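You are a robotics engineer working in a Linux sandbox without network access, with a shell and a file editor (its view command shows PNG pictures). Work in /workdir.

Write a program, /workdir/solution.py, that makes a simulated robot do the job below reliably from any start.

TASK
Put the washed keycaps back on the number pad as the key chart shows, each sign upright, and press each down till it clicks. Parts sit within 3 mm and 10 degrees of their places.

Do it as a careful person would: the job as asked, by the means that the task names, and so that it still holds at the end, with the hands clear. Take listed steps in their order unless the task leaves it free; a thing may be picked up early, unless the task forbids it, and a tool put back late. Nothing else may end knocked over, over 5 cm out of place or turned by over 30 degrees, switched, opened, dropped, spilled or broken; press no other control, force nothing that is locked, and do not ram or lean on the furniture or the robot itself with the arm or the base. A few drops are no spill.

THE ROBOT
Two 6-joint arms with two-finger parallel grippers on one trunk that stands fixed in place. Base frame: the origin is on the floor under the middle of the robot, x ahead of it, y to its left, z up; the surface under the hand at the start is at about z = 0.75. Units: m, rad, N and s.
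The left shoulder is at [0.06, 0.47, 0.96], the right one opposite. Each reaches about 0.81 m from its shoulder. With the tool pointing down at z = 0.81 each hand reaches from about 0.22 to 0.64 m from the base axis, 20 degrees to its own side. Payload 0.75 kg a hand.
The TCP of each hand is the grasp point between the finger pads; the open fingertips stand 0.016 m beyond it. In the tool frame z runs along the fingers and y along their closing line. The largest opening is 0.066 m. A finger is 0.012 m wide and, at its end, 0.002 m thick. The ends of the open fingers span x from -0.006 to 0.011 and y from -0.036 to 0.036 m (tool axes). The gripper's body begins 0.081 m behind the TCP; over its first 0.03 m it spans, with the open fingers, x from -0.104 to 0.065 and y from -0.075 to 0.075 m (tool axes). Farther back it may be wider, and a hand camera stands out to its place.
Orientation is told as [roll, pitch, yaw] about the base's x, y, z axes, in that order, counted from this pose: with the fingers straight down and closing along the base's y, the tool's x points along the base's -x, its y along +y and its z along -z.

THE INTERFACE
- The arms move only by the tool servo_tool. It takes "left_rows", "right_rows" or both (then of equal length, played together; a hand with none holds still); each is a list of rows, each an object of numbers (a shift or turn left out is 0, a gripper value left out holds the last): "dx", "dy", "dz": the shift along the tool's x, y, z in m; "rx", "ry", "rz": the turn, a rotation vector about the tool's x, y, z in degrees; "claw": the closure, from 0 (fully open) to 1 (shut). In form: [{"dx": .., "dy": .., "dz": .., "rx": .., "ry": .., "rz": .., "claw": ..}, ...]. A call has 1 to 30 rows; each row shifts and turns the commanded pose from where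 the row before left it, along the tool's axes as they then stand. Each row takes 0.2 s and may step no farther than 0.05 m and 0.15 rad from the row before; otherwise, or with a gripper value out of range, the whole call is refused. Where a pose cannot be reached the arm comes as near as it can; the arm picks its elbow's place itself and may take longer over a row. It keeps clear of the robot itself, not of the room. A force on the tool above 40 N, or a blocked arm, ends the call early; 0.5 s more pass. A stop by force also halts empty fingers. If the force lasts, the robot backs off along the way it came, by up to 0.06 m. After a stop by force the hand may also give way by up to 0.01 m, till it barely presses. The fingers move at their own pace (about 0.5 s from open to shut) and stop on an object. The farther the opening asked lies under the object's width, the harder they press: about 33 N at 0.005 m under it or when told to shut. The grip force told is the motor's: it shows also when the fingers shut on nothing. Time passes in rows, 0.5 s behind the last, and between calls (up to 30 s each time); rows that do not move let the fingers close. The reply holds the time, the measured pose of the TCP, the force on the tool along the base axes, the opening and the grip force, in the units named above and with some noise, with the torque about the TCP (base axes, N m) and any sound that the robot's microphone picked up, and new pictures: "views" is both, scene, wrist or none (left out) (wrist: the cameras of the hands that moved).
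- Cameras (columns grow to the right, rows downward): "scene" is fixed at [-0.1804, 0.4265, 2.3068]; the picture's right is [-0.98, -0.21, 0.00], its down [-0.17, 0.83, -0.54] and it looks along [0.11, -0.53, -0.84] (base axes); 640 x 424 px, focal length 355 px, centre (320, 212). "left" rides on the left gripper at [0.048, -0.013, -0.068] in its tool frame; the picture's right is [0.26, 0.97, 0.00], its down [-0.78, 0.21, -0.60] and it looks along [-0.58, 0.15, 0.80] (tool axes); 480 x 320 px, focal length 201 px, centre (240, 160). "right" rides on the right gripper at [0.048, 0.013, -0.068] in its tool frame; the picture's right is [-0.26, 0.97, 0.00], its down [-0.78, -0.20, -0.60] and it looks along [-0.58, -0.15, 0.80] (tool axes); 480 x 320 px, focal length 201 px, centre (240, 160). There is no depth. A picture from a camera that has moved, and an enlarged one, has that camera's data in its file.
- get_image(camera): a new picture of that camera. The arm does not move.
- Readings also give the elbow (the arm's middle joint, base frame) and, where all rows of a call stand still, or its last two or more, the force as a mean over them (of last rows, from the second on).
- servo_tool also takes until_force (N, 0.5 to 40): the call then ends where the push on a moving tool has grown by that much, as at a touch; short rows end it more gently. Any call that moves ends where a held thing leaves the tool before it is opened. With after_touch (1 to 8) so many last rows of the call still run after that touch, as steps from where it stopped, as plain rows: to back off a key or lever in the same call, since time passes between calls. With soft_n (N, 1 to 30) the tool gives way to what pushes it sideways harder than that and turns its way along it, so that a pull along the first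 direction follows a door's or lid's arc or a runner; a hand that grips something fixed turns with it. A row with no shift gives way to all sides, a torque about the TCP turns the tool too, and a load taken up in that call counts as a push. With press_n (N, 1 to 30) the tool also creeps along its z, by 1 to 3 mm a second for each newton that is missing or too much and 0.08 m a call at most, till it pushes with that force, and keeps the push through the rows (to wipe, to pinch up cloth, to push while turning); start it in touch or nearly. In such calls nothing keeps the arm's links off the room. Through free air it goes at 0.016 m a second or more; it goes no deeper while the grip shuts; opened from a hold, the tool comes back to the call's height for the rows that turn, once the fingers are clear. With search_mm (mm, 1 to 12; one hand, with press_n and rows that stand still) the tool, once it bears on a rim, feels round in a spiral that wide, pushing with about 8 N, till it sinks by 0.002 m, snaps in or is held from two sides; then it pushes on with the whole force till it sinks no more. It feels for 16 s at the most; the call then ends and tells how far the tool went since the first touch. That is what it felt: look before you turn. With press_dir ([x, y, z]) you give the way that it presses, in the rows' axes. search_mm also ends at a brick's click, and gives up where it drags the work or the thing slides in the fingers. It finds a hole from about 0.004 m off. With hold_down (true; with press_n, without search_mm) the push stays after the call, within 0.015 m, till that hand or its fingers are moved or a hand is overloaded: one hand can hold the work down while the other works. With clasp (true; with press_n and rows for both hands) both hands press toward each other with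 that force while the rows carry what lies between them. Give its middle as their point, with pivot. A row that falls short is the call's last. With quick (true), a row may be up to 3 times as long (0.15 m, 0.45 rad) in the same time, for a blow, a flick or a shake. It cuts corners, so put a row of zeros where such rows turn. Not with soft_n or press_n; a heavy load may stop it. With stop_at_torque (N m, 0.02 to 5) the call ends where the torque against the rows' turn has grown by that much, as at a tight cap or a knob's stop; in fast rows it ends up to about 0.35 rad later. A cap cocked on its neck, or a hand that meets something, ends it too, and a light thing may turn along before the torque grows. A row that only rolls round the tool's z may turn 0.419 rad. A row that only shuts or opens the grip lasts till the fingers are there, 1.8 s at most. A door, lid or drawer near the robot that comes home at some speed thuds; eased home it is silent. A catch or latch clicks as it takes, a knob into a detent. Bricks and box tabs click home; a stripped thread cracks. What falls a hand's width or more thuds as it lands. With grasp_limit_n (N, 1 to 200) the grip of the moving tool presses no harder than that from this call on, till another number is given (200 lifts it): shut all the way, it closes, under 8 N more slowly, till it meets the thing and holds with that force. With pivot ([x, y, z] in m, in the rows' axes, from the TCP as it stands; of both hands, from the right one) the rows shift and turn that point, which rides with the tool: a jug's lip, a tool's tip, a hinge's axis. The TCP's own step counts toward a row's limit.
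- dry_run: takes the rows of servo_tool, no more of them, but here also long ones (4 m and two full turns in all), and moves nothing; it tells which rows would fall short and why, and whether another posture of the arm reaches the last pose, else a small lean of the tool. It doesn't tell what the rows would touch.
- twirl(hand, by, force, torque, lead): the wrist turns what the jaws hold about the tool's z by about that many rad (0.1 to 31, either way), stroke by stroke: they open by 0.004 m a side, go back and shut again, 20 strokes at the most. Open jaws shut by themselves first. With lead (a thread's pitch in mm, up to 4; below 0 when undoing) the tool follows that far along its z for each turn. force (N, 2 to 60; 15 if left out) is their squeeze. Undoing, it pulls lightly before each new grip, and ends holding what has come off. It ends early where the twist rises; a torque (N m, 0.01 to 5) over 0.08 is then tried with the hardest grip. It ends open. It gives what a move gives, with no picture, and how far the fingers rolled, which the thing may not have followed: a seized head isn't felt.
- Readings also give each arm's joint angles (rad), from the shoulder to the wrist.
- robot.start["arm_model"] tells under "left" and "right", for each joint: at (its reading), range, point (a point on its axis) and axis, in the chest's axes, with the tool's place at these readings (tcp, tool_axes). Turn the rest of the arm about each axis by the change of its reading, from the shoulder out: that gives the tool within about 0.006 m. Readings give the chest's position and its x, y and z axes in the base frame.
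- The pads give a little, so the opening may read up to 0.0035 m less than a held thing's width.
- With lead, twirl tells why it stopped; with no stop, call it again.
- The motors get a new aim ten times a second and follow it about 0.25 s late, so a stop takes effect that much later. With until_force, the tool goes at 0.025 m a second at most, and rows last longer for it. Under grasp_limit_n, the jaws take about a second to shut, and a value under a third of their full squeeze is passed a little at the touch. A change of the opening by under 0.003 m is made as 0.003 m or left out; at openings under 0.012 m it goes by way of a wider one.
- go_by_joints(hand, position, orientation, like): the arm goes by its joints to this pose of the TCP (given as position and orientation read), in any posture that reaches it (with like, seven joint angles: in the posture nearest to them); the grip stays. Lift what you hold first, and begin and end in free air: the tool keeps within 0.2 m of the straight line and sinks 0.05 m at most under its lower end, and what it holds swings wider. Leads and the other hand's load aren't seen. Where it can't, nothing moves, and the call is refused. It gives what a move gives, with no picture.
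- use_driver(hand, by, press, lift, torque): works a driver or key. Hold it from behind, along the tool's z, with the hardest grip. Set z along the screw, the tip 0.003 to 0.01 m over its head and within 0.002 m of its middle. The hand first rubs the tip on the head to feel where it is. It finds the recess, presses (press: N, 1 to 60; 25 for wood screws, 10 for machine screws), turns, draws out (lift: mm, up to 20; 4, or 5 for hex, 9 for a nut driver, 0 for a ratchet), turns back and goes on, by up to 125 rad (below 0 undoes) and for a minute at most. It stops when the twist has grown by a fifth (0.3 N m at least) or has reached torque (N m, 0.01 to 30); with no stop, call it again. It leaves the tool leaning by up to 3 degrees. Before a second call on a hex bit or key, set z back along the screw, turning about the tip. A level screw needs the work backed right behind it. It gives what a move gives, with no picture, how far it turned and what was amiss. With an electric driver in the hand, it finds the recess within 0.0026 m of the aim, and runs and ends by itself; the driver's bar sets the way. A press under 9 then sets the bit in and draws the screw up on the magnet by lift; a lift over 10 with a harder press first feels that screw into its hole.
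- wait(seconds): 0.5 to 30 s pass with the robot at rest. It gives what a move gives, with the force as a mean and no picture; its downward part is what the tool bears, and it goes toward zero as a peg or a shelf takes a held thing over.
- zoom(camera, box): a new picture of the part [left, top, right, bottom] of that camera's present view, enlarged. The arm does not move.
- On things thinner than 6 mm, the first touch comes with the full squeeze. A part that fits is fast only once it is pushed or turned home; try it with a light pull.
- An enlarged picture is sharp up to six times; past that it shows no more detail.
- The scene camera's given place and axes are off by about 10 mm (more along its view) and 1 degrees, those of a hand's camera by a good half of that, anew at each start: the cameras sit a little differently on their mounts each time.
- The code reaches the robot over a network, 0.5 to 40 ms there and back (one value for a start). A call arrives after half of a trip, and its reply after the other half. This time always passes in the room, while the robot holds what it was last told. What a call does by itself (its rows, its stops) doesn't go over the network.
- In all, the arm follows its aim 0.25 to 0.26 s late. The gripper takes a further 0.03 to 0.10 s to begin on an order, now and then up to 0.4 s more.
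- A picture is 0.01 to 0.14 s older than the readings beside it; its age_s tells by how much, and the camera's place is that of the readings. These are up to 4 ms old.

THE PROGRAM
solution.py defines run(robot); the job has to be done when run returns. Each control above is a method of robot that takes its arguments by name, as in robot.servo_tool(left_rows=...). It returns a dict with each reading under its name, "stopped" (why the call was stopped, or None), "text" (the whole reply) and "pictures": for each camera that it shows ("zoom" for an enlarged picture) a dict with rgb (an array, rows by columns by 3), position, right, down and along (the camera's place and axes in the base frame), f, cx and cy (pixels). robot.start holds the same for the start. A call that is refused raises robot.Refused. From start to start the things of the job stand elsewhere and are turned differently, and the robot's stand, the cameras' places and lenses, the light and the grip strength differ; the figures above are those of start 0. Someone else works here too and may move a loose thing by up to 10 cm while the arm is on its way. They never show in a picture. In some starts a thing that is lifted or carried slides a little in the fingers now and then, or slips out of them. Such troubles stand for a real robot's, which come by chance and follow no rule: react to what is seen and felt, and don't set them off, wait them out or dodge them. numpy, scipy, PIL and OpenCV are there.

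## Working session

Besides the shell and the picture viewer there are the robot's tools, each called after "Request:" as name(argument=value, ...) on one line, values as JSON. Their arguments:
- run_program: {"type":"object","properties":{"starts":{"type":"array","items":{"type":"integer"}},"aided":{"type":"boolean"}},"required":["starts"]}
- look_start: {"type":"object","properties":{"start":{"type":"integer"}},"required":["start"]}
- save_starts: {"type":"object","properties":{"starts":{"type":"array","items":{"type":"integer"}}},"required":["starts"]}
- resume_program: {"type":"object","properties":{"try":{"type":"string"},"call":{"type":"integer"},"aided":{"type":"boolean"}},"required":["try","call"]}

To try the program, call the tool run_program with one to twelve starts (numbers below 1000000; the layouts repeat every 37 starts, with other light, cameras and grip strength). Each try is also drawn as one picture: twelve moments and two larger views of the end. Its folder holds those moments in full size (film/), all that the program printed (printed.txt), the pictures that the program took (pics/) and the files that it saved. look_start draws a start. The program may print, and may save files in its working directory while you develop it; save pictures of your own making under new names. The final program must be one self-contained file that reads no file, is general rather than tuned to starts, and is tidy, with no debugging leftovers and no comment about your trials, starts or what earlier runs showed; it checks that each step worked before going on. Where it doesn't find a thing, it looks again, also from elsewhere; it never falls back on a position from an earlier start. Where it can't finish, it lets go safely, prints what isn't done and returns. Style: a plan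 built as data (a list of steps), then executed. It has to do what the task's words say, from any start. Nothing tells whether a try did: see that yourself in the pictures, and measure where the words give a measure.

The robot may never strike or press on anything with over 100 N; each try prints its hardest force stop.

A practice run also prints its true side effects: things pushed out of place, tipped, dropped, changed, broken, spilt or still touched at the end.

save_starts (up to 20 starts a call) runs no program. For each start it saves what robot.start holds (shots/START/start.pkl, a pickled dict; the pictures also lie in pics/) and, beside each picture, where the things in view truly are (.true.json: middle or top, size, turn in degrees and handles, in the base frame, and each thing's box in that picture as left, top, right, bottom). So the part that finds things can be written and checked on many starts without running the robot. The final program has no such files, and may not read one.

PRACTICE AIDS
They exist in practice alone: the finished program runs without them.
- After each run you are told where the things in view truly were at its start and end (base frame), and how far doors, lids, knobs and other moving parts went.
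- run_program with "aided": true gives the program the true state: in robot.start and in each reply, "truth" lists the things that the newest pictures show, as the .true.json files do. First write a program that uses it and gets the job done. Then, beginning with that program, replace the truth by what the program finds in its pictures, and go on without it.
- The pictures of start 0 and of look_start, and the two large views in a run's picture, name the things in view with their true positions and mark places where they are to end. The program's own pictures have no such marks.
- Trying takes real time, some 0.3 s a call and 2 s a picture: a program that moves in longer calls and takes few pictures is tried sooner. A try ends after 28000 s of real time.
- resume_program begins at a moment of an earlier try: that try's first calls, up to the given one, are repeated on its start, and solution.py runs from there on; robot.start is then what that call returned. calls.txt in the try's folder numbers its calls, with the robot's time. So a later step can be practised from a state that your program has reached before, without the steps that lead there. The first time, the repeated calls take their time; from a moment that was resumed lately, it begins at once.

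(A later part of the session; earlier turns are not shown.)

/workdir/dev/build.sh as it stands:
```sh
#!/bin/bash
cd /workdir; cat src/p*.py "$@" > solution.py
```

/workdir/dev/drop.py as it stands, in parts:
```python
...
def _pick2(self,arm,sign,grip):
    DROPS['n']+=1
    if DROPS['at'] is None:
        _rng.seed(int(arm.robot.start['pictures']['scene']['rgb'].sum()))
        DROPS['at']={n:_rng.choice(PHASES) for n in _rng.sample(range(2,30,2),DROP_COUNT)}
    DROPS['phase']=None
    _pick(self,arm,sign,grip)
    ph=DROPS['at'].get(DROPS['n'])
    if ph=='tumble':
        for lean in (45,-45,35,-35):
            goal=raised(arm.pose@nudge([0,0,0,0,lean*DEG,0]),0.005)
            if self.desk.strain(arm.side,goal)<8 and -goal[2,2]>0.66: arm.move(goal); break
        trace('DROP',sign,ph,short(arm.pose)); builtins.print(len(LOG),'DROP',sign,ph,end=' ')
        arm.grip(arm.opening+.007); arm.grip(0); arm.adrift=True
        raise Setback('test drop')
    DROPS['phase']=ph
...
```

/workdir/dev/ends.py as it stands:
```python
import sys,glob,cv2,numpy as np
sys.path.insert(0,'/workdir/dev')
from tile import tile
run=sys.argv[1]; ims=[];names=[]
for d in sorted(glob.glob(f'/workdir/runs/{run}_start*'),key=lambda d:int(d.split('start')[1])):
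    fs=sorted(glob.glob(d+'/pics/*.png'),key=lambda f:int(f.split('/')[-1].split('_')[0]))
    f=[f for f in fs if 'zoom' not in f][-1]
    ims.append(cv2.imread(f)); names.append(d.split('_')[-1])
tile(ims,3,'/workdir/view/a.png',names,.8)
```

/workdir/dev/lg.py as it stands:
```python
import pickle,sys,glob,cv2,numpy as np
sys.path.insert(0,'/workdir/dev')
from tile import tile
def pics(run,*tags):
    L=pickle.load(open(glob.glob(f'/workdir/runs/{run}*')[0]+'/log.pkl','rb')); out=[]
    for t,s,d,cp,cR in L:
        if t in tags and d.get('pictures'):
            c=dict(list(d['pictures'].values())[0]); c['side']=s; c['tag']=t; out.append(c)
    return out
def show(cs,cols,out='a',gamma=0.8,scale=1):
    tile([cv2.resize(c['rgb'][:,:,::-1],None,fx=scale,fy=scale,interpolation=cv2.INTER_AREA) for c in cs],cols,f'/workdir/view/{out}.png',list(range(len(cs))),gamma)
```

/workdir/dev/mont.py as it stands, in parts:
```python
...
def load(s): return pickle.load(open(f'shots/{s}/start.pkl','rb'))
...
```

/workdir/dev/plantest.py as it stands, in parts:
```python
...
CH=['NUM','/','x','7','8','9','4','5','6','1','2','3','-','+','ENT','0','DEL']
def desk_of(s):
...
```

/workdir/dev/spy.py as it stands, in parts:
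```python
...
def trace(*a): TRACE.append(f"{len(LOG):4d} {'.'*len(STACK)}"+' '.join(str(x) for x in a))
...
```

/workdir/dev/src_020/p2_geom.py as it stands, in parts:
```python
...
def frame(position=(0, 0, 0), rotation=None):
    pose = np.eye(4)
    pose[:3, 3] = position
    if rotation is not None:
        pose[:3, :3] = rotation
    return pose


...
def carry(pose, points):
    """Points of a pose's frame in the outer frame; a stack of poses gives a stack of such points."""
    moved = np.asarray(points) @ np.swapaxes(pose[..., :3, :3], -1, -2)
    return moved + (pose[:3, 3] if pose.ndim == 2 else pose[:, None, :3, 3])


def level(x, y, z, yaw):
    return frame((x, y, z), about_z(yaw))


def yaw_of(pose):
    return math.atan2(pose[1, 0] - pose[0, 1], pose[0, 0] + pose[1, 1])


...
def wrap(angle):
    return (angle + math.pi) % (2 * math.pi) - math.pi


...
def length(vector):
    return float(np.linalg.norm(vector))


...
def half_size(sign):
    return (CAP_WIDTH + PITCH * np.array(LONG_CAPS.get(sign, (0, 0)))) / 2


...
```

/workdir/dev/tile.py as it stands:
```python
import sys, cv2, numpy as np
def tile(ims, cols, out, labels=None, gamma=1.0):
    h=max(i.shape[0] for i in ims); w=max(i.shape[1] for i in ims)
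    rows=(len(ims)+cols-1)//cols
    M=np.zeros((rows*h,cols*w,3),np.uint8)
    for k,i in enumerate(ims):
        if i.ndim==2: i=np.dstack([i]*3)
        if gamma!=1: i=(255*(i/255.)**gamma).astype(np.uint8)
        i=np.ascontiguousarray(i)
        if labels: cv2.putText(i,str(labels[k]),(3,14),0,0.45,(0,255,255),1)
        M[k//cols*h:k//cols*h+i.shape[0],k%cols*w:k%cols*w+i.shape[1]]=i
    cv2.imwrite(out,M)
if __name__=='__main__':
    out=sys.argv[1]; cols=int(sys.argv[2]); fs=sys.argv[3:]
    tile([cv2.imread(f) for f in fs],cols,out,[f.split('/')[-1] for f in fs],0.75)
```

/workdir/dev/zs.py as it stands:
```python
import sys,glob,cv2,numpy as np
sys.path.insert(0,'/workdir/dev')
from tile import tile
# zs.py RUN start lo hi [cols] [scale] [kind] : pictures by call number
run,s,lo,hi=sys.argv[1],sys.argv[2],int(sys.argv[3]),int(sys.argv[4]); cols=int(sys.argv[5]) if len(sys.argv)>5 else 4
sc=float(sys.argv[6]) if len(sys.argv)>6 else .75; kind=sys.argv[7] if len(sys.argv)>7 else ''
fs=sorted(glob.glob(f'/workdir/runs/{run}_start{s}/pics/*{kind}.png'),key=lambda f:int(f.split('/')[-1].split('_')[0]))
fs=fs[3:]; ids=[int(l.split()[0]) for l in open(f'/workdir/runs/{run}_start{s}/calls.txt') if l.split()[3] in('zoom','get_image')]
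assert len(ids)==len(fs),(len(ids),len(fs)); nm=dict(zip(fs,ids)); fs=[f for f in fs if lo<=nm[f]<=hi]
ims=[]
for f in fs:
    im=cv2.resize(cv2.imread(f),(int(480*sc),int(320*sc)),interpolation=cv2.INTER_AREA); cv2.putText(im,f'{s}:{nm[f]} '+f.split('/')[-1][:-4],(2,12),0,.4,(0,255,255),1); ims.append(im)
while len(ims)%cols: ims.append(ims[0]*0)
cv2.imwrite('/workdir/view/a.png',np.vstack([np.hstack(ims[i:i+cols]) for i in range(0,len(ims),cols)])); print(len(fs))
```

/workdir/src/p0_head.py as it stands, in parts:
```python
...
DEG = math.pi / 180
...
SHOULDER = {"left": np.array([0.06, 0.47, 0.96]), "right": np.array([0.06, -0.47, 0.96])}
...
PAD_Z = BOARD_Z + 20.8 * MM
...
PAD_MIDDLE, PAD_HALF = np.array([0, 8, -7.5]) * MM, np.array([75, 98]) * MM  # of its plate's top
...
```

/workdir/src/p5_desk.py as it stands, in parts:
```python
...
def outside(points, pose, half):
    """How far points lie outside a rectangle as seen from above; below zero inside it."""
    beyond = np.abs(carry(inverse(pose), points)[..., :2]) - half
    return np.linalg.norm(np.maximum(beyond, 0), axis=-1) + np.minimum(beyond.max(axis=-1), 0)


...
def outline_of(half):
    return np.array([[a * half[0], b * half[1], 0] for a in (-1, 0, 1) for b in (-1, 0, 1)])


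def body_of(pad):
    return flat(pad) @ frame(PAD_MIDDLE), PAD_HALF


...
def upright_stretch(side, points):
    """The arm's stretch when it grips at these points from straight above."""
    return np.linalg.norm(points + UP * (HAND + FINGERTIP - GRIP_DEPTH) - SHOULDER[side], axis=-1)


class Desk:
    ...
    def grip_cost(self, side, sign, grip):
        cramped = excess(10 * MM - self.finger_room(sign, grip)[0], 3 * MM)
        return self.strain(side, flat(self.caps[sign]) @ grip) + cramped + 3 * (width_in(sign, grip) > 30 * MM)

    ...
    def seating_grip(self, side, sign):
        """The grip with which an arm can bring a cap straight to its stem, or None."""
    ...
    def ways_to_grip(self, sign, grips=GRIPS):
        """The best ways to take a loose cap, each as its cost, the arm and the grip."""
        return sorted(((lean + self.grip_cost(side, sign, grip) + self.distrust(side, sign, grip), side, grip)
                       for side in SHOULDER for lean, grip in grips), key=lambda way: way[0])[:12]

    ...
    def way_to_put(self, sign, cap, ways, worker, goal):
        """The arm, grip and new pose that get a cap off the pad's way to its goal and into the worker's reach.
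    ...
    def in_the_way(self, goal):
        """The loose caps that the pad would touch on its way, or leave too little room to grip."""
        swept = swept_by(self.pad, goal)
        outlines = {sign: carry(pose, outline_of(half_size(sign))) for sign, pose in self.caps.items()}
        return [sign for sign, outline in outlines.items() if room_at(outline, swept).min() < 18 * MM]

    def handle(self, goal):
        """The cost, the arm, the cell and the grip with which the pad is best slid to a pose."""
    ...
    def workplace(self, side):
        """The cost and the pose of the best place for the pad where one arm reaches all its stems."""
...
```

```bash
cd /workdir
python3 dev/ends.py 021; ls runs/021_start310061/film; python3 -c "
import cv2; print(cv2.imread('runs/021_start310061/film.png').shape)"; grep -A16 "slide" runs/021_start125/trace.txt | head -24 | cut -c1-150; grep -B12 -A3 SETBACK runs/021_start310061/trace.txt | cut -c1-150; grep -c "HEARD pop" runs/021*/trace.txt | tr '\n' ' '; grep -c "HEARD snap" runs/021*/trace.txt | cut -d: -f2| tr '\n' ' '
```

```text
00_0s.png
01_40s.png
02_77s.png
03_99s.png
04_147s.png
05_207s.png
06_288s.png
07_403s.png
08_562s.png
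09_658s.png
10_771s.png
11_893s.png
(1000, 1280, 3)
 125 slide <429,-181,777,y-125,t0>
 125 .take_hold r 13 <4,-0,7,y180,t18>
 127 ..pad [ 4.3  0.5 -1.4 -0.5  0.2  0.3] 
 129 ..pad [-0.  -0.2 -0.3 -0.  -0.1  0. ] 
 131 ..desc [ 3.6  0.   0.8 -0.2  0.4  0.1] 0.537
 132 .drag r 13 <4,-0,7,y180,t18> <429,-181,777,y-125,t0>
 134 ..pad [-1.   0.4 -3.8  0.1 -1.  -0. ] 
 136 ..pad [ 0.2 -0.3 -0.6  0.2 -0.2  0.2] 
 138 ..pad [ 0.1  0.1 -0.3 -0.1 -0.  -0.1] 
 140 ..pad [ 0.1 -0.4  0.3  0.   0.3  0.4] 
 142 ..pad [ 0.2 -0.1 -0.2 -0.2 -0.   0.5] 
 147 .pad [-0.   0.4  0.1 -0.2 -0.6  0.2] 
 147 slid <428,-174,776,y-122,t1>
 147 seat 1
 147 .pick r 1 <0,0,8,y0,t0>
 152 ..desc [-0.9  1.   1.9 -0.2  0.2 -0.1] 0.355
 154 .thread r 9
--
 682 slide <519,-11,777,y-125,t0>
 682 .take_hold r 8 <5,-0,7,y180,t25>
 684 ..pad [ 1.9 -1.7  1.5  0.1 -0.3  0.8] 
 686 ..pad [-0.1 -0.3 -0.4 -0.1  0.   0.1] 
 688 ..desc [-3.   1.5  0.2 -0.4 -0.5 -0.5] 0.375
 689 .drag r 8 <5,-0,7,y180,t25> <519,-11,777,y-125,t0>
 635 ..HEARD snap None
 638 shift -
 639 .pick l - <-0,-4,7,y90,t18>
 644 ..desc [ 1.6 -3.  -0.3  0.5  0.3  0.2] 0.529
 648 .held [ 0.3  1.7  2.2 -0.2  0.  -0.4] 0.0213
 648 .put l <371,-49,772,y-150,t0>
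 654 seat -
 655 .pick r - <0,0,8,y0,t0>
 661 ..desc [-1.  -2.9 -0.   0.5  0.   0.1] 0.526
 663 .thread r 12
 665 ..pad [ 0.1 -0.6  0.1  0.  -0.   0. ] [-0.1  0.3 38.6 -0.1  0.2 -0.1]
 666 ..held [ 8.8  0.5  2.5 -0.6 -0.   7.1] 0.0219
 666 ..SETBACK cap - sits askew in the hand
 667 .put r <510,-350,772,y-90,t0>
 673 find_pad
 675 scan [ 510. -257.  772.] 0
runs/021_start125/trace.txt:0 runs/021_start310061/trace.txt:0 runs/021_start35532/trace.txt:0 runs/021_start435049/trace.txt:0 runs/021_start564892/trace.txt:0 runs/021_start642997/trace.txt:0 runs/021_start755577/trace.txt:0 runs/021_start790885/trace.txt:0 runs/021_start837465/trace.txt:0 runs/021_start897406/trace.txt:0 runs/021_start899694/trace.txt:0 runs/021_start964448/trace.txt:0 17 17 17 17 17 17 17 17 17 17 17 17 
```

View /workdir/runs/021_start310061/film.png

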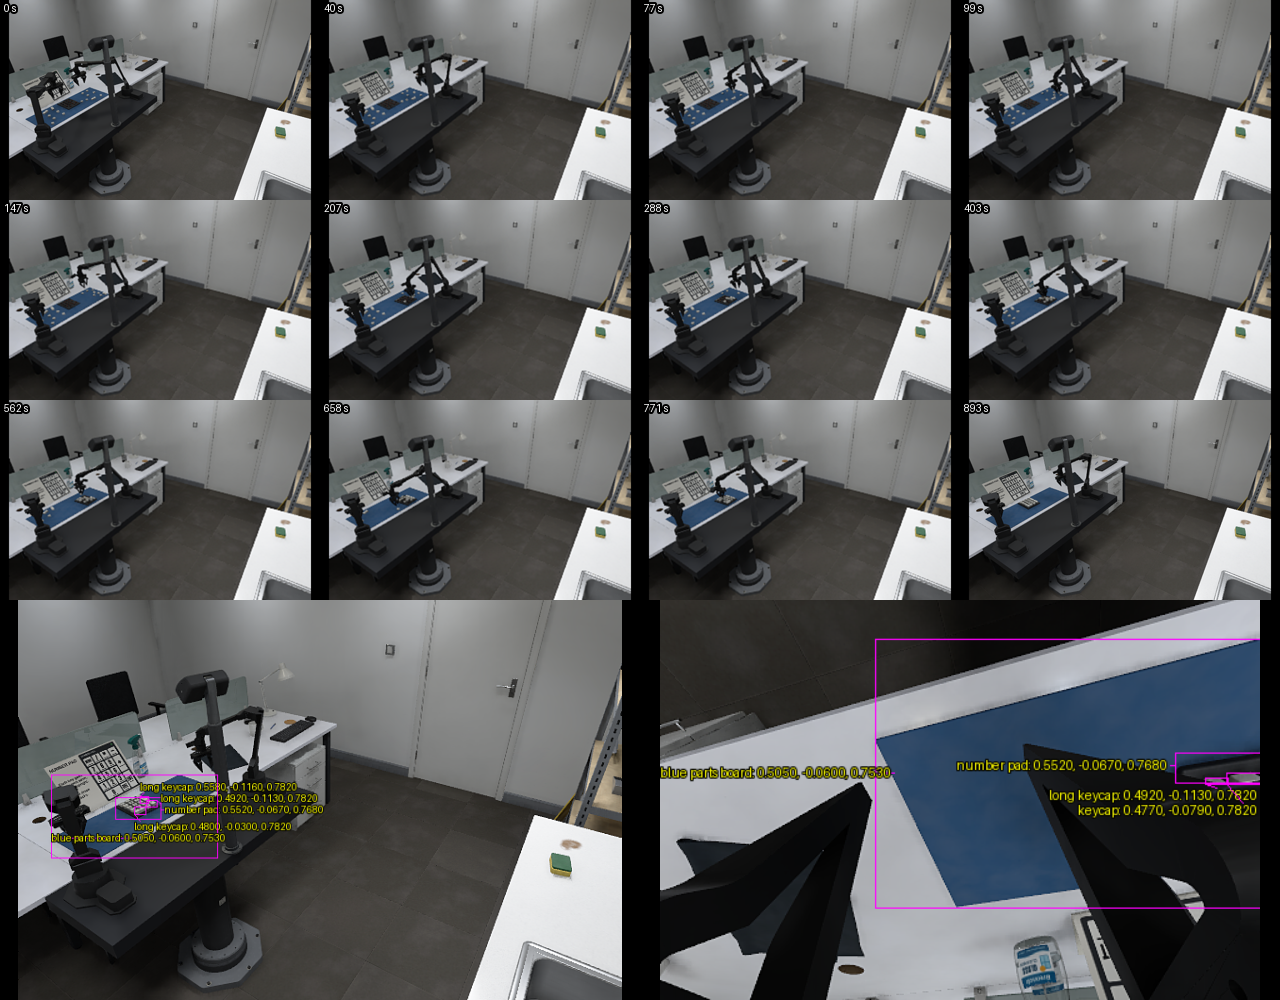

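View /workdir/view/a.png

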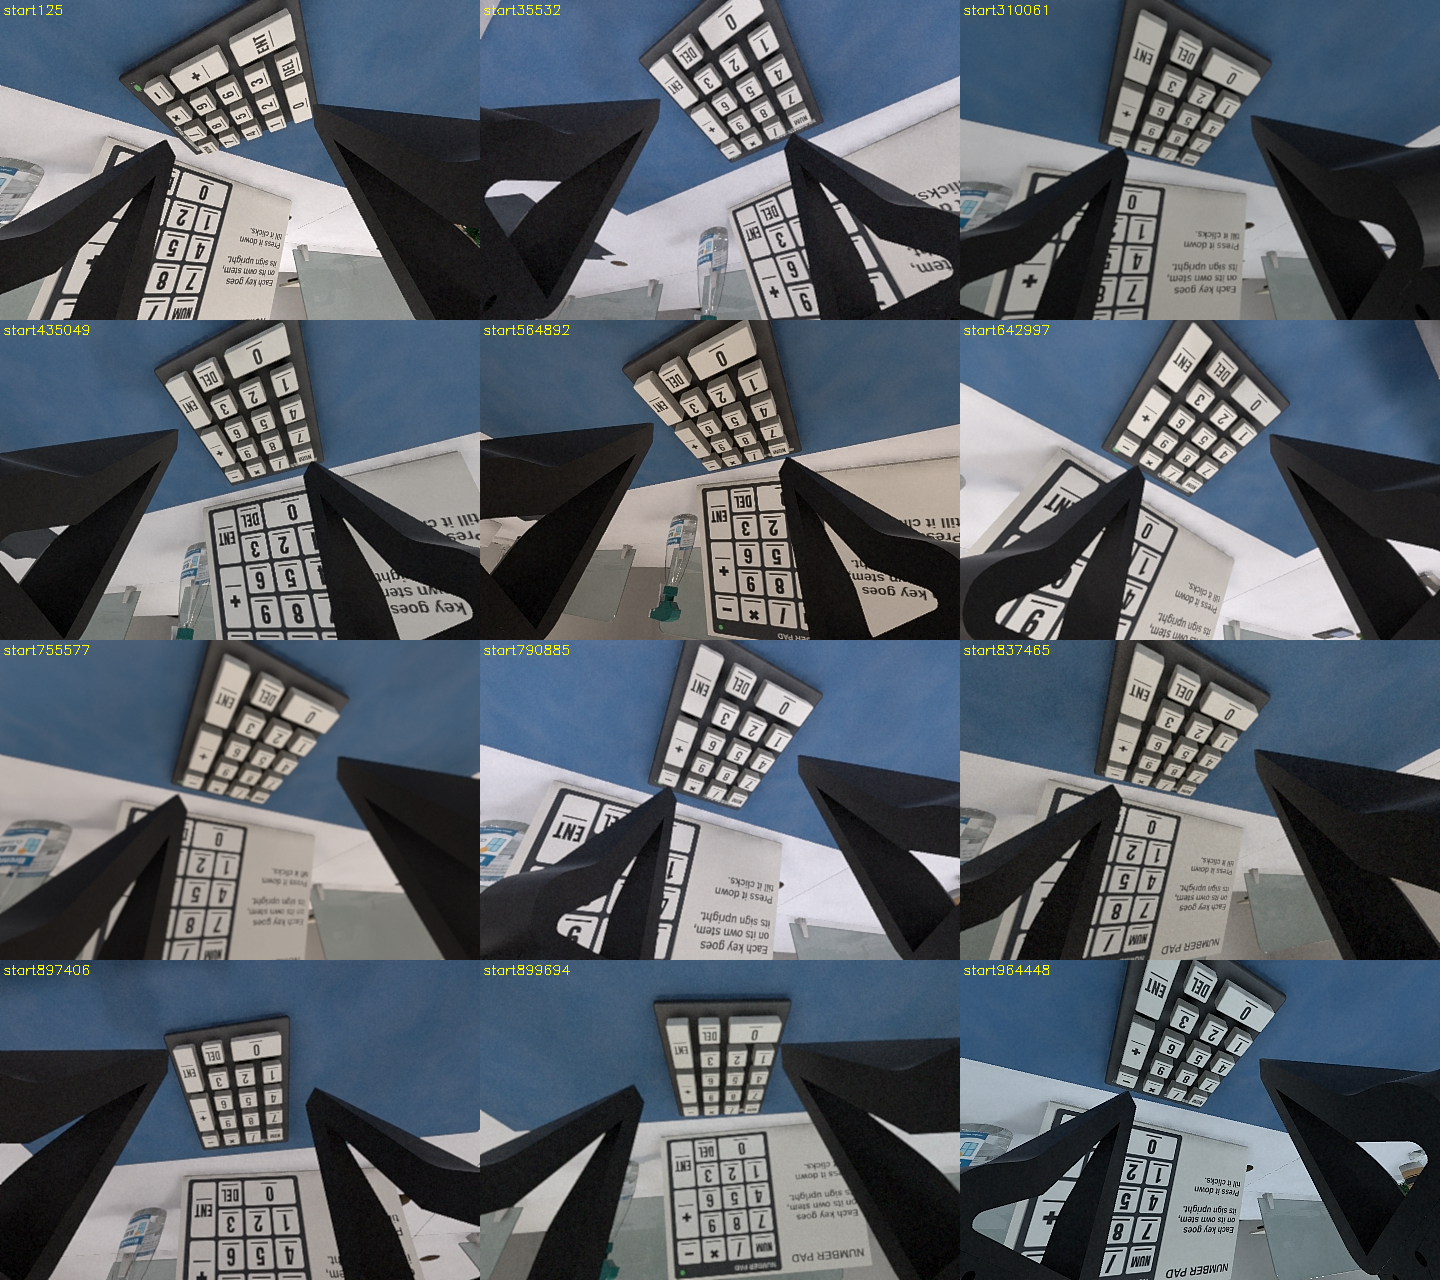

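```bash
cd /workdir; cat dev/plantest.py; cat dev/mk.py; sed -n 1,40p dev/lib.py
```

```text
from lib import *
CH=['NUM','/','x','7','8','9','4','5','6','1','2','3','-','+','ENT','0','DEL']
def desk_of(s):
    T=truth(s); d=Desk(); p=[t for t in T if t['name']=='number pad'][0]
    d.pad=level(*p['centre'][:2],PAD_Z,p['yaw']*DEG)@frame(-PAD_MIDDLE*(1,1,0)); d.home=d.pad
    nx=min((.395,.445,.495,.545),key=lambda v:abs(v-p['centre'][0])); ny=min((-.11,-.06,-.01,.04,.09),key=lambda v:abs(v-p['centre'][1]))
    d.board=(level(nx-.04,ny,BOARD_Z,0),np.array([.167,.397])); d.chart=CH
    d.chart_face=frame((nx+.262,ny-.04,.867),about_z(6*DEG)@np.array([[0,.537,-.843],[-1,0,0],[0,.843,.537]]))
    sq=[c for c in CH if c not in LONG_CAPS]; lg=['+','ENT','0']
    for t in sorted(T,key=lambda t:(t['centre'][1]>p['centre'][1],t['centre'][1])):
        if t['name']=='keycap' and sq: d.caps[sq.pop()]=level(*t['centre'][:2],.772,t['yaw']*DEG)
        if t['name']=='long keycap':
            n='ENT' if t['centre'][1]<p['centre'][1] else '+' if '+' in lg else '0'; lg.remove(n); d.caps[n]=level(*t['centre'][:2],.772,t['yaw']*DEG)
    for n in lg+sq:
        for x,y in [(.059,.231),(.056,.323),(-.036,.326),(-.123,.238),(-.034,.239),(-.12,-.325),(-.034,-.324),(.06,-.32),(-.12,-.235)]:
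            c=level(nx+x,ny+y,.772,-71*DEG)
            if room_at(carry(c,outline_of(half_size(n))),d.others(n)).min()>.018: d.caps[n]=c; break
    return d
def tilt(g): return round(math.acos(-g[2,2])/DEG)
if __name__=='__main__':
  for s in (map(int,sys.argv[1:]) if sys.argv[1:] else range(37)):
    d=desk_of(s); t0=time.time(); W={side:d.workplace(side) for side in SHOULDER}; side=min(W,key=lambda k:W[k][0]); goal=W[side][1]
    h=d.handle(goal)[1:]; out=f"{s} n{len(d.caps)} {side[0]} {W['left'][0]:.0f}/{W['right'][0]:.0f} d={np.round((goal-d.pad)[:2,3]*100).astype(int)} r={upright_stretch(side,carry(goal,STEMS+UP*SEATED_TOP)).max():.3f} h{h[0][0]}{h[1]}/{tilt(h[2]) if h[1] is not None else None}"
    mt=ms=0;n1=n2=0
    def shift(n,goal):
        global mt,ms,out
        w=d.way_to_put(n,d.caps[n],d.ways_to_grip(n),side,goal)
        if w is None: out+=f' FAIL{n}'; return
        mt=max(mt,tilt(w[1])); ms=max(ms,stretch(w[0],d.caps[n]@w[1]),stretch(w[0],w[2]@w[1])); d.caps[n]=w[2]
    for n in d.in_the_way(goal): shift(n,goal); n1+=1
    d.pad=goal
    for n in sorted(d.caps,key=lambda n:upright_stretch(side,d.caps[n][:3,3])):
        for i in range(3):
            if d.seating_grip(side,n) is not None: break
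            shift(n,goal); n2+=1
        else: out+=f' STUCK{n}'
        del d.caps[n]; d.seated[CH.index(n)]=n
    h=d.handle(d.home)[1:]
    print(out,'clear',n1,'fetch',n2,'tilt',mt,f'{ms:.3f} back {h[0][0]}{h[1]}/{tilt(h[2]) if h[1] is not None else None} {time.time()-t0:.0f}s')
from plantest import *
import re
tot=collections.Counter()
for run,ss in(('015',(5,9,17,18,19,28,30,35)),('016',(42,54,65,67))):
  for s in ss:
    R=Run(run,s); d=desk_of(s%37); T=[t for t in truth(s%37) if 'keycap' in t['name']]
    edge=[np.array([*t['centre'][:2],.767]) for t in T if outside(np.array(t['centre']),*d.board)>-.008]
    end=min(int(l.split()[0]) for l in open(R.dir+'/trace.txt') if 'choose_workplace' in l)
    board=carry(d.board[0],box_corners(d.board[1],0,0))[:4,:2]; out=[]
    for i in R.file:
        if i>end or 'scan' not in R.L[i][0] or R.L[i][1]!='get_image': continue
        p=R.pic(i); mid=p.at_height([240,130],.767); mid[2]=.767
        res=[]
        for on in (0,1):
            if not on: keep=lone_patches; lone_patches=lambda g,u:g*0
            else: lone_patches=keep
            import lib; lib.lone_patches=lone_patches
            m=[x for x in cap_marks(p,mid,board) if p.pixel_size(x)<2.2e-3 and d.chart_face[:3,2]@(x-d.chart_face[:3,3])>0]
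            junk=[x for x in m if outside(x,*d.board)>.02]
            tot['junk',on]+=len(junk)
            for e in edge:
                px=p.project(e).astype(int)
                if p.shows(e,10) and p.pixel_size(e)<2.2e-3 and p.grey[px[1]-4:px[1]+5,px[0]-4:px[0]+5].mean()>70 and np.abs(e-mid).max()<.24:
                    hit=any(length(x-e)<.022 for x in m); tot['hit',on]+=hit; tot['n',on]+=1; res.append(int(hit))
        tot['views']+=1
        if res: out.append(f"{i}:{''.join(map(str,res))}")
    print(s,len(edge),*out)
print(tot)
import glob,pickle,json,time,sys
sys.path.insert(0,'/workdir'); sys.path.insert(0,'/workdir/dev')
exec(''.join(open(f).read() for f in sorted(glob.glob('/workdir/src/p*.py'))))
from lg import pics,show
from tile import tile
np.set_printoptions(precision=4,suppress=True,linewidth=160)
def rawpic(c): return Picture(c,frame(c['position'],Rotation.from_matrix(np.array([c['right'],c['down'],c['along']]).T).as_matrix()))
def dpose(A,B):
    D=inverse(A)@B; return np.round(np.r_[D[:3,3]*1e3,turn_of(D[:3,:3])/DEG],2)
def truth(s):
    t={}
    for c in ['scene','left','right']:
        for x in json.load(open(f'/workdir/shots/{s}/pics/000_{c}.true.json'))['things']: t[tuple(x['centre'])]=x
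    return list(t.values())
class Run:
    def __init__(s,name,start):
        s.dir=f'/workdir/runs/{name}_start{start}'; s.L=pickle.load(open(s.dir+'/log.pkl','rb'))
        fs=sorted((f for f in glob.glob(s.dir+'/pics/*.png') if not f.split('/')[-1].startswith('000_')),key=lambda f:int(f.split('/')[-1].split('_')[0]))
        idx=[i for i,e in enumerate(s.L) if e[2]['pictures']]; s.file=dict(zip(idx,fs))
        if len(idx)!=len(fs): print('count differs',len(idx),len(fs))
    def pic(s,i):
        d=dict(list(s.L[i][2]['pictures'].values())[0]); d['rgb']=cv2.imread(s.file[i])[...,::-1]
        p=Picture(d,s.L[i][4][0]); p.tool=s.L[i][4][1]; return p
    def show(s,ids,cols=3,out='/workdir/view/a.png',gamma=.8):
        ids=[i for i in ids if i in s.file]; tile([cv2.imread(s.file[i]) for i in ids],cols,out,[f'{i} {s.L[i][0]}' for i in ids],gamma)
```

```bash
cd /workdir; cat > dev/synth.py <<'E'
from plantest import *
import random
def nominal(d): return d.board[0][:2,3]+(.04,0)
BASE=[desk_of(s) for s in range(37)]
if len(sys.argv)<2:
    print(sorted(collections.Counter(tuple(np.round(nominal(d),3).tolist()) for d in BASE).items()))
    print([(s,np.round((d.pad[:2,3]-nominal(d))*1e3).tolist(),round(yaw_of(d.pad)/DEG)) for s,d in enumerate(BASE) if abs(wrap(yaw_of(d.pad)+90*DEG))>.05])
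    sys.exit()
for k in range(int(sys.argv[1]),int(sys.argv[2])):
    r=random.Random(k); a=r.randrange(37); d=desk_of(a); to=nominal(BASE[r.randrange(37)]); sh=frame((*(to-nominal(d)),0))
    d.pad=sh@d.pad; d.board=(sh@d.board[0],d.board[1]); d.chart_face=sh@d.chart_face; d.caps={n:sh@c for n,c in d.caps.items()}
    if r.random()<.4:
        for _ in range(50):
            p=level(*(to+(r.uniform(0,.02),r.uniform(-.012,.012))),PAD_Z,r.uniform(-3.14,3.14))@frame(-PAD_MIDDLE*(1,1,0))
            if min(outside(carry(c,outline_of(half_size(n))),*body_of(p)).min() for n,c in d.caps.items())>.012: d.pad=p; break
    d.home=d.pad
    t0=time.time(); W={side:d.workplace(side) for side in SHOULDER}; side=min(W,key=lambda k:W[k][0]); goal=W[side][1]
    h=d.handle(goal); out=f"{k} a{a} {np.round(to,3)} y{yaw_of(d.pad)/DEG:.0f} {side[0]} {W[side][0]:.0f} h{h[0]:.0f}"
    mc=0;n1=n2=0
    def shift(n,goal):
        global mc,out
        ways=d.ways_to_grip(n); w=d.way_to_put(n,d.caps[n],ways,side,goal)
        if w is None: out+=f' FAIL{n}@{np.round(d.caps[n][:2,3],3)}'; return
        mc=max(mc,float(d.grip_cost(w[0],n,w[1]))); d.caps[n]=w[2]
    for n in d.in_the_way(goal): shift(n,goal); n1+=1
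    d.pad=goal
    for n in sorted(d.caps,key=lambda n:upright_stretch(side,d.caps[n][:3,3])):
        for i in range(3):
            if d.seating_grip(side,n) is not None: break
            shift(n,goal); n2+=1
        else: out+=f' STUCK{n}'
        del d.caps[n]; d.seated[CH.index(n)]=n; d.clicked.add(CH.index(n))
    h=d.handle(d.home)
    print(out,'clear',n1,'fetch',n2,f'worst {mc:.0f} back {h[0]:.0f}',flush=True)
E
python3 dev/synth.py; (OMP_NUM_THREADS=1 timeout 540 python3 dev/synth.py 0 40 > view/s1.txt 2>&1 &  OMP_NUM_THREADS=1 timeout 540 python3 dev/synth.py 40 80 > view/s2.txt 2>&1; wait); cat view/s1.txt view/s2.txt | wc -l; cat view/s1.txt view/s2.txt | awk '/FAIL|STUCK|inf|Error/ || $(NF-2)>12 || $NF>20'
```

```text
[((0.395, -0.01), 1), ((0.395, 0.04), 1), ((0.445, -0.06), 3), ((0.445, -0.01), 1), ((0.445, 0.04), 2), ((0.445, 0.09), 2), ((0.495, -0.11), 2), ((0.495, -0.06), 2), ((0.495, -0.01), 9), ((0.495, 0.04), 2), ((0.545, -0.06), 3), ((0.545, -0.01), 2), ((0.545, 0.04), 4), ((0.545, 0.09), 3)]
[(4, [12.0, -13.0], 78), (14, [8.0, -1.0], -125), (20, [23.0, -13.0], 65), (24, [23.0, 5.0], 73)]
76
28 a7 [0.395 0.04 ] y-90 l 4 h1 clear 1 fetch 8 worst 13 back 1
```

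```bash
cd /workdir; cat > dev/moved.py <<'E'
from lib import *
import re
for f in sorted(glob.glob('/workdir/runs/0[12][15679]_start*/trace.txt')):
    if f.split('/')[3][:3] in('011','019'): continue
    T=open(f).read().split('\n'); L=None
    for j,l in enumerate(T):
        m=re.search(r'SETBACK cap (\S+) is not where it was$',l)
        if m:
            L=L or pickle.load(open(f.replace('trace.txt','log.pkl'),'rb')); i=int(l.split()[0]); side=None
            def pos(i,ctx):
                s,n,e,k,p=L[i]; return np.round(p[1][:2,3]*1e3)
            a=max(k for k in range(i) if L[k][4] is not None)
            nxt=[x for x in T[j+1:] if re.search(r'pick [lr] '+re.escape(m[1])+' ',x)]
            if not nxt: print(f,'never'); continue
            k=int(nxt[0].split()[0]); b=min(q for q in range(k,len(L)) if L[q][4] is not None)
            ws=[x for x in T if re.match(r'\s*\d+ (left|right) <',x)][0].split()
            print(f.split('/')[3],m[1],i,pos(a,0),'->',pos(b,0),'d',round(length(pos(a,0)-pos(b,0))),'calls till pick',k-i,'board',ws[3])
E
python3 dev/moved.py; grep -l "SETBACK the number pad is not where" runs/01[67]*/trace.txt runs/021*/trace.txt
```

```text
/workdir/runs/015_start17/trace.txt never
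015_start17 9 294 [334.  85.] -> [351.  19.] d 68 calls till pick 19 board <408,-66,756,y89,t0>
015_start18 + 410 [498.  98.] -> [437. 137.] d 72 calls till pick 13 board <404,-55,756,y1,t0>
015_start24 NUM 119 [427. 327.] -> [504. 358.] d 83 calls till pick 174 board <506,86,756,y90,t0>
015_start9 0 544 [555. 168.] -> [513. 224.] d 70 calls till pick 10 board <459,-64,756,y90,t0>
016_start13 NUM 188 [622. 407.] -> [648. 405.] d 26 calls till pick 186 board <513,37,756,y89,t0>
016_start36 7 495 [504. 143.] -> [485.  85.] d 61 calls till pick 18 board <505,-15,756,y1,t0>
/workdir/runs/016_start36/trace.txt never
/workdir/runs/016_start36/trace.txt never
016_start42 / 373 [ 546. -244.] -> [ 553. -158.] d 86 calls till pick 8 board <459,-13,756,y90,t0>
016_start54 NUM 465 [284.  -1.] -> [360. -20.] d 78 calls till pick 8 board <410,-65,756,y90,t0>
016_start6 9 340 [373. -42.] -> [399.   7.] d 55 calls till pick 7 board <502,-64,756,y89,t0>
016_start67 NUM 419 [326. -21.] -> [389. -29.] d 64 calls till pick 9 board <446,-111,756,y89,t0>
016_start72 5 115 [518. 277.] -> [511. 200.] d 77 calls till pick 15 board <508,38,756,y90,t0>
017_start10 2 241 [ 566. -431.] -> [ 600. -361.] d 78 calls till pick 29 board <461,-110,756,y90,t0>
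017_start21 NUM 365 [332. 227.] -> [275. 157.] d 90 calls till pick 11 board <411,-11,756,y0,t0>
017_start73 3 53 [ 515. -252.] -> [ 446. -281.] d 75 calls till pick 71 board <500,-17,756,y1,t0>
021_start642997 9 305 [256.  16.] -> [264.  68.] d 53 calls till pick 9 board <357,-12,756,y90,t0>
021_start755577 9 300 [436.  92.] -> [383. 127.] d 64 calls till pick 7 board <515,-60,756,y1,t0>
021_start790885 1 106 [ 323. -428.] -> [ 341. -472.] d 48 calls till pick 15 board <462,-111,756,y0,t0>
021_start837465 8 57 [ 526. -168.] -> [ 612. -150.] d 88 calls till pick 56 board <513,-15,756,y90,t0>
runs/016_start25/trace.txt
runs/016_start36/trace.txt
runs/017_start15/trace.txt
```

```bash
cd /workdir; grep -B8 -A32 "SETBACK the number pad is not where" runs/017_start15/trace.txt | cut -c1-130 | head -60; grep -B5 -A3 "SETBACK the number pad is not where" runs/016_start25/trace.txt | cut -c1-130
```

```text
 110 ..put r <515,-295,772,y-150,t0>
 116 .scan [ 386. -138.  772.]
 122 .caps 17 missing []
 122 slide <386,-138,777,y-90,t0>
 122 .take_hold r 14 <2,-0,8,y180,t10>
 124 ..NOPAD [0. 0. 0. 0. 0. 0.] 
 127 ..NOPAD [0. 0. 0. 0. 0. 0.] 
 129 ..NOPAD [0. 0. 0. 0. 0. 0.] 
 129 ..SETBACK the number pad is not where it was
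 129 find_pad
 131 scan [446. -69. 772.]
 138 caps 17 missing []
 138 clear_way
 138 .scan [ 386. -138.  772.]
 145 .caps 17 missing []
 145 slide <386,-138,777,y-90,t0>
 145 .take_hold r 8 <4,-0,7,y180,t18>
 147 ..pad [ 0.  -3.1 -0.5 -0.1  0.2  0. ] 
 149 ..pad [ 0.4 -0.2  0.   0.1 -0.  -0.1] 
 150 ..desc [ 1.3  1.3  1.4 -0.3  0.3  0.2] 0.545
 151 .drag r 8 <4,-0,7,y180,t18> <386,-138,777,y-90,t0>
 153 ..pad [ 0.1  0.8 -2.6 -0.8 -1.1 -1.3] 
 155 ..pad [-1.4 -0.2 -2.9 -0.5 -0.3  1.4] 
 157 ..pad [-0.3  0.3  0.   0.1 -0.1  0.2] 
 159 ..pad [-0.2  0.3 -0.2 -0.2 -0.5  0.4] 
 164 .pad [-0.4 -0.2  0.   0.1  0.  -0.2] 
 164 slid <387,-130,777,y-88,t0>
 164 seat DEL
 164 .pick r DEL <0,0,8,y0,t0>
 170 ..desc [-2.4  1.1  0.4 -0.3  0.1 -0.2] 0.313
 172 .thread r 16
 174 ..pad [ 2.2  3.9 -0.4  0.6  0.   0.1] [ 1.4  0.2 44.1  0.   0.   0.3]
 175 ..held [-0.1 -2.5  1.1 -0.6 -1.3 -1.4] 0.0211
 177 ..held [ 0.   0.  -0.  -0.1  0.   0. ] 0.0211
 178 ..pad [ 0.3 -0.4  0.3 -0.3 -0.1  0.1] [-0.8  1.4 19.4  0.3 -0.1  0.2]
 180 ..pad [-0.2  0.  -0.  -0.3 -0.5  0. ] [-0.1  1.  10.4  0.7  0.7  0.2]
 182 ..pad [-0.2  0.1 -0.1 -0.  -0.1 -0.1] [-1.6  2.   2.9  0.5  0.7 -0.3]
 182 .-> True load 10.2
 184 ..HEARD snap None
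 187 seat 1
 187 .pick r 1 <0,0,8,y0,t0>
 140 .caps 17 missing []
 140 slide <434,218,777,y-91,t0>
 142 .NOPAD [0. 0. 0. 0. 0. 0.] 
 145 .NOPAD [0. 0. 0. 0. 0. 0.] 
 147 .NOPAD [0. 0. 0. 0. 0. 0.] 
 147 .SETBACK the number pad is not where it was
 147 find_pad
 167 scan [499.  78. 772.]
 174 caps 17 missing []
```

```bash
cd /workdir; python3 - <<'E'
import glob,re,numpy as np
for f in sorted(glob.glob('runs/01[567]_start*/trace.txt')+glob.glob('runs/021_start*/trace.txt')):
    out=[]
    for l in open(f):
        m=re.match(r'\s*(\d+) \.*held \[(.*)\] (.*)',l)
        if m:
            v=np.array(m[2].split(),float)
            if abs(v[0])>5.5 or abs(v[2])>5.5 or np.abs(v[3:]).max()>5: out.append(f"{m[1]}:{v.round().astype(int).tolist()}")
    if out: print(f.split('/')[1],*out)
E
```

```text
015_start14 366:[2, -1, -1, 8, -1, 0]
015_start17 324:[-3, 0, 8, -2, 0, 0]
015_start18 125:[-2, 0, -1, 3, 12, 0]
015_start20 478:[-2, 0, 7, 1, -1, 0] 622:[-1, 0, 1, 7, 1, 1]
015_start28 634:[-2, 0, 2, 0, 22, 0]
015_start30 84:[-1, -1, 0, 16, -4, 0]
015_start35 535:[-1, 0, 0, 10, -5, 0]
015_start5 154:[1, 0, -2, -2, 15, 0]
015_start9 109:[-1, 0, -1, 0, -20, -1]
016_start13 523:[0, -2, -1, -1, -6, 0]
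016_start3 636:[1, -1, 1, -1, 5, 0]
016_start41 374:[1, 0, -3, 5, -2, 0]
016_start54 695:[8, 1, -2, -2, -2, 5]
016_start67 93:[-1, 0, 1, 15, -5, 0] 305:[-1, -1, 0, 6, -1, 0]
016_start7 249:[1, 0, 0, -1, 7, 0] 397:[-1, -3, 1, -1, -6, 1]
016_start72 454:[-1, -1, -1, 9, -5, 0]
017_start102 623:[-1, 0, 2, 0, 22, 0]
017_start2 250:[0, 2, 6, 0, 0, 0]
017_start43 567:[6, 0, 3, 0, -1, -3]
017_start62 343:[0, -1, 1, 6, 0, 0]
021_start310061 666:[9, 0, 2, -1, 0, 7]
021_start564892 541:[6, 0, 1, 1, -3, 2]
021_start837465 122:[-1, -1, 2, 2, -4, -5] 446:[0, -1, 3, 0, 5, 0]
```

```bash
cd /workdir; sed -e "s/^DROP_COUNT,CALL_LIMIT=.*/DROP_COUNT,CALL_LIMIT=3,1400/" -e "s/^PHASES=.*/PHASES=['over','over','low']/" -e "s/    DROPS\['n'\]+=1/    DROPS['n']+=STACK[-1]=='seat'/" -e "s/range(2,30,2)/range(7,20,2)/" -e "s/ph=DROPS\['at'\].get(DROPS\['n'\])/ph=STACK[-1]=='seat' and DROPS['at'].get(DROPS['n'])/" dev/drop.py > dev/drop2.py; diff dev/drop.py dev/drop2.py; dev/build.sh dev/spy.py dev/drop2.py
```

```text
6,7c6,7
< DROP_COUNT,CALL_LIMIT=4,1500
< PHASES=['carry','over','low','tumble','tumble']
---
> DROP_COUNT,CALL_LIMIT=3,1400
> PHASES=['over','over','low']
19c19
<     DROPS['n']+=1
---
>     DROPS['n']+=STACK[-1]=='seat'
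22c22
<         DROPS['at']={n:_rng.choice(PHASES) for n in _rng.sample(range(2,30,2),DROP_COUNT)}
---
>         DROPS['at']={n:_rng.choice(PHASES) for n in _rng.sample(range(7,20,2),DROP_COUNT)}
25c25
<     ph=DROPS['at'].get(DROPS['n'])
---
>     ph=STACK[-1]=='seat' and DROPS['at'].get(DROPS['n'])
```

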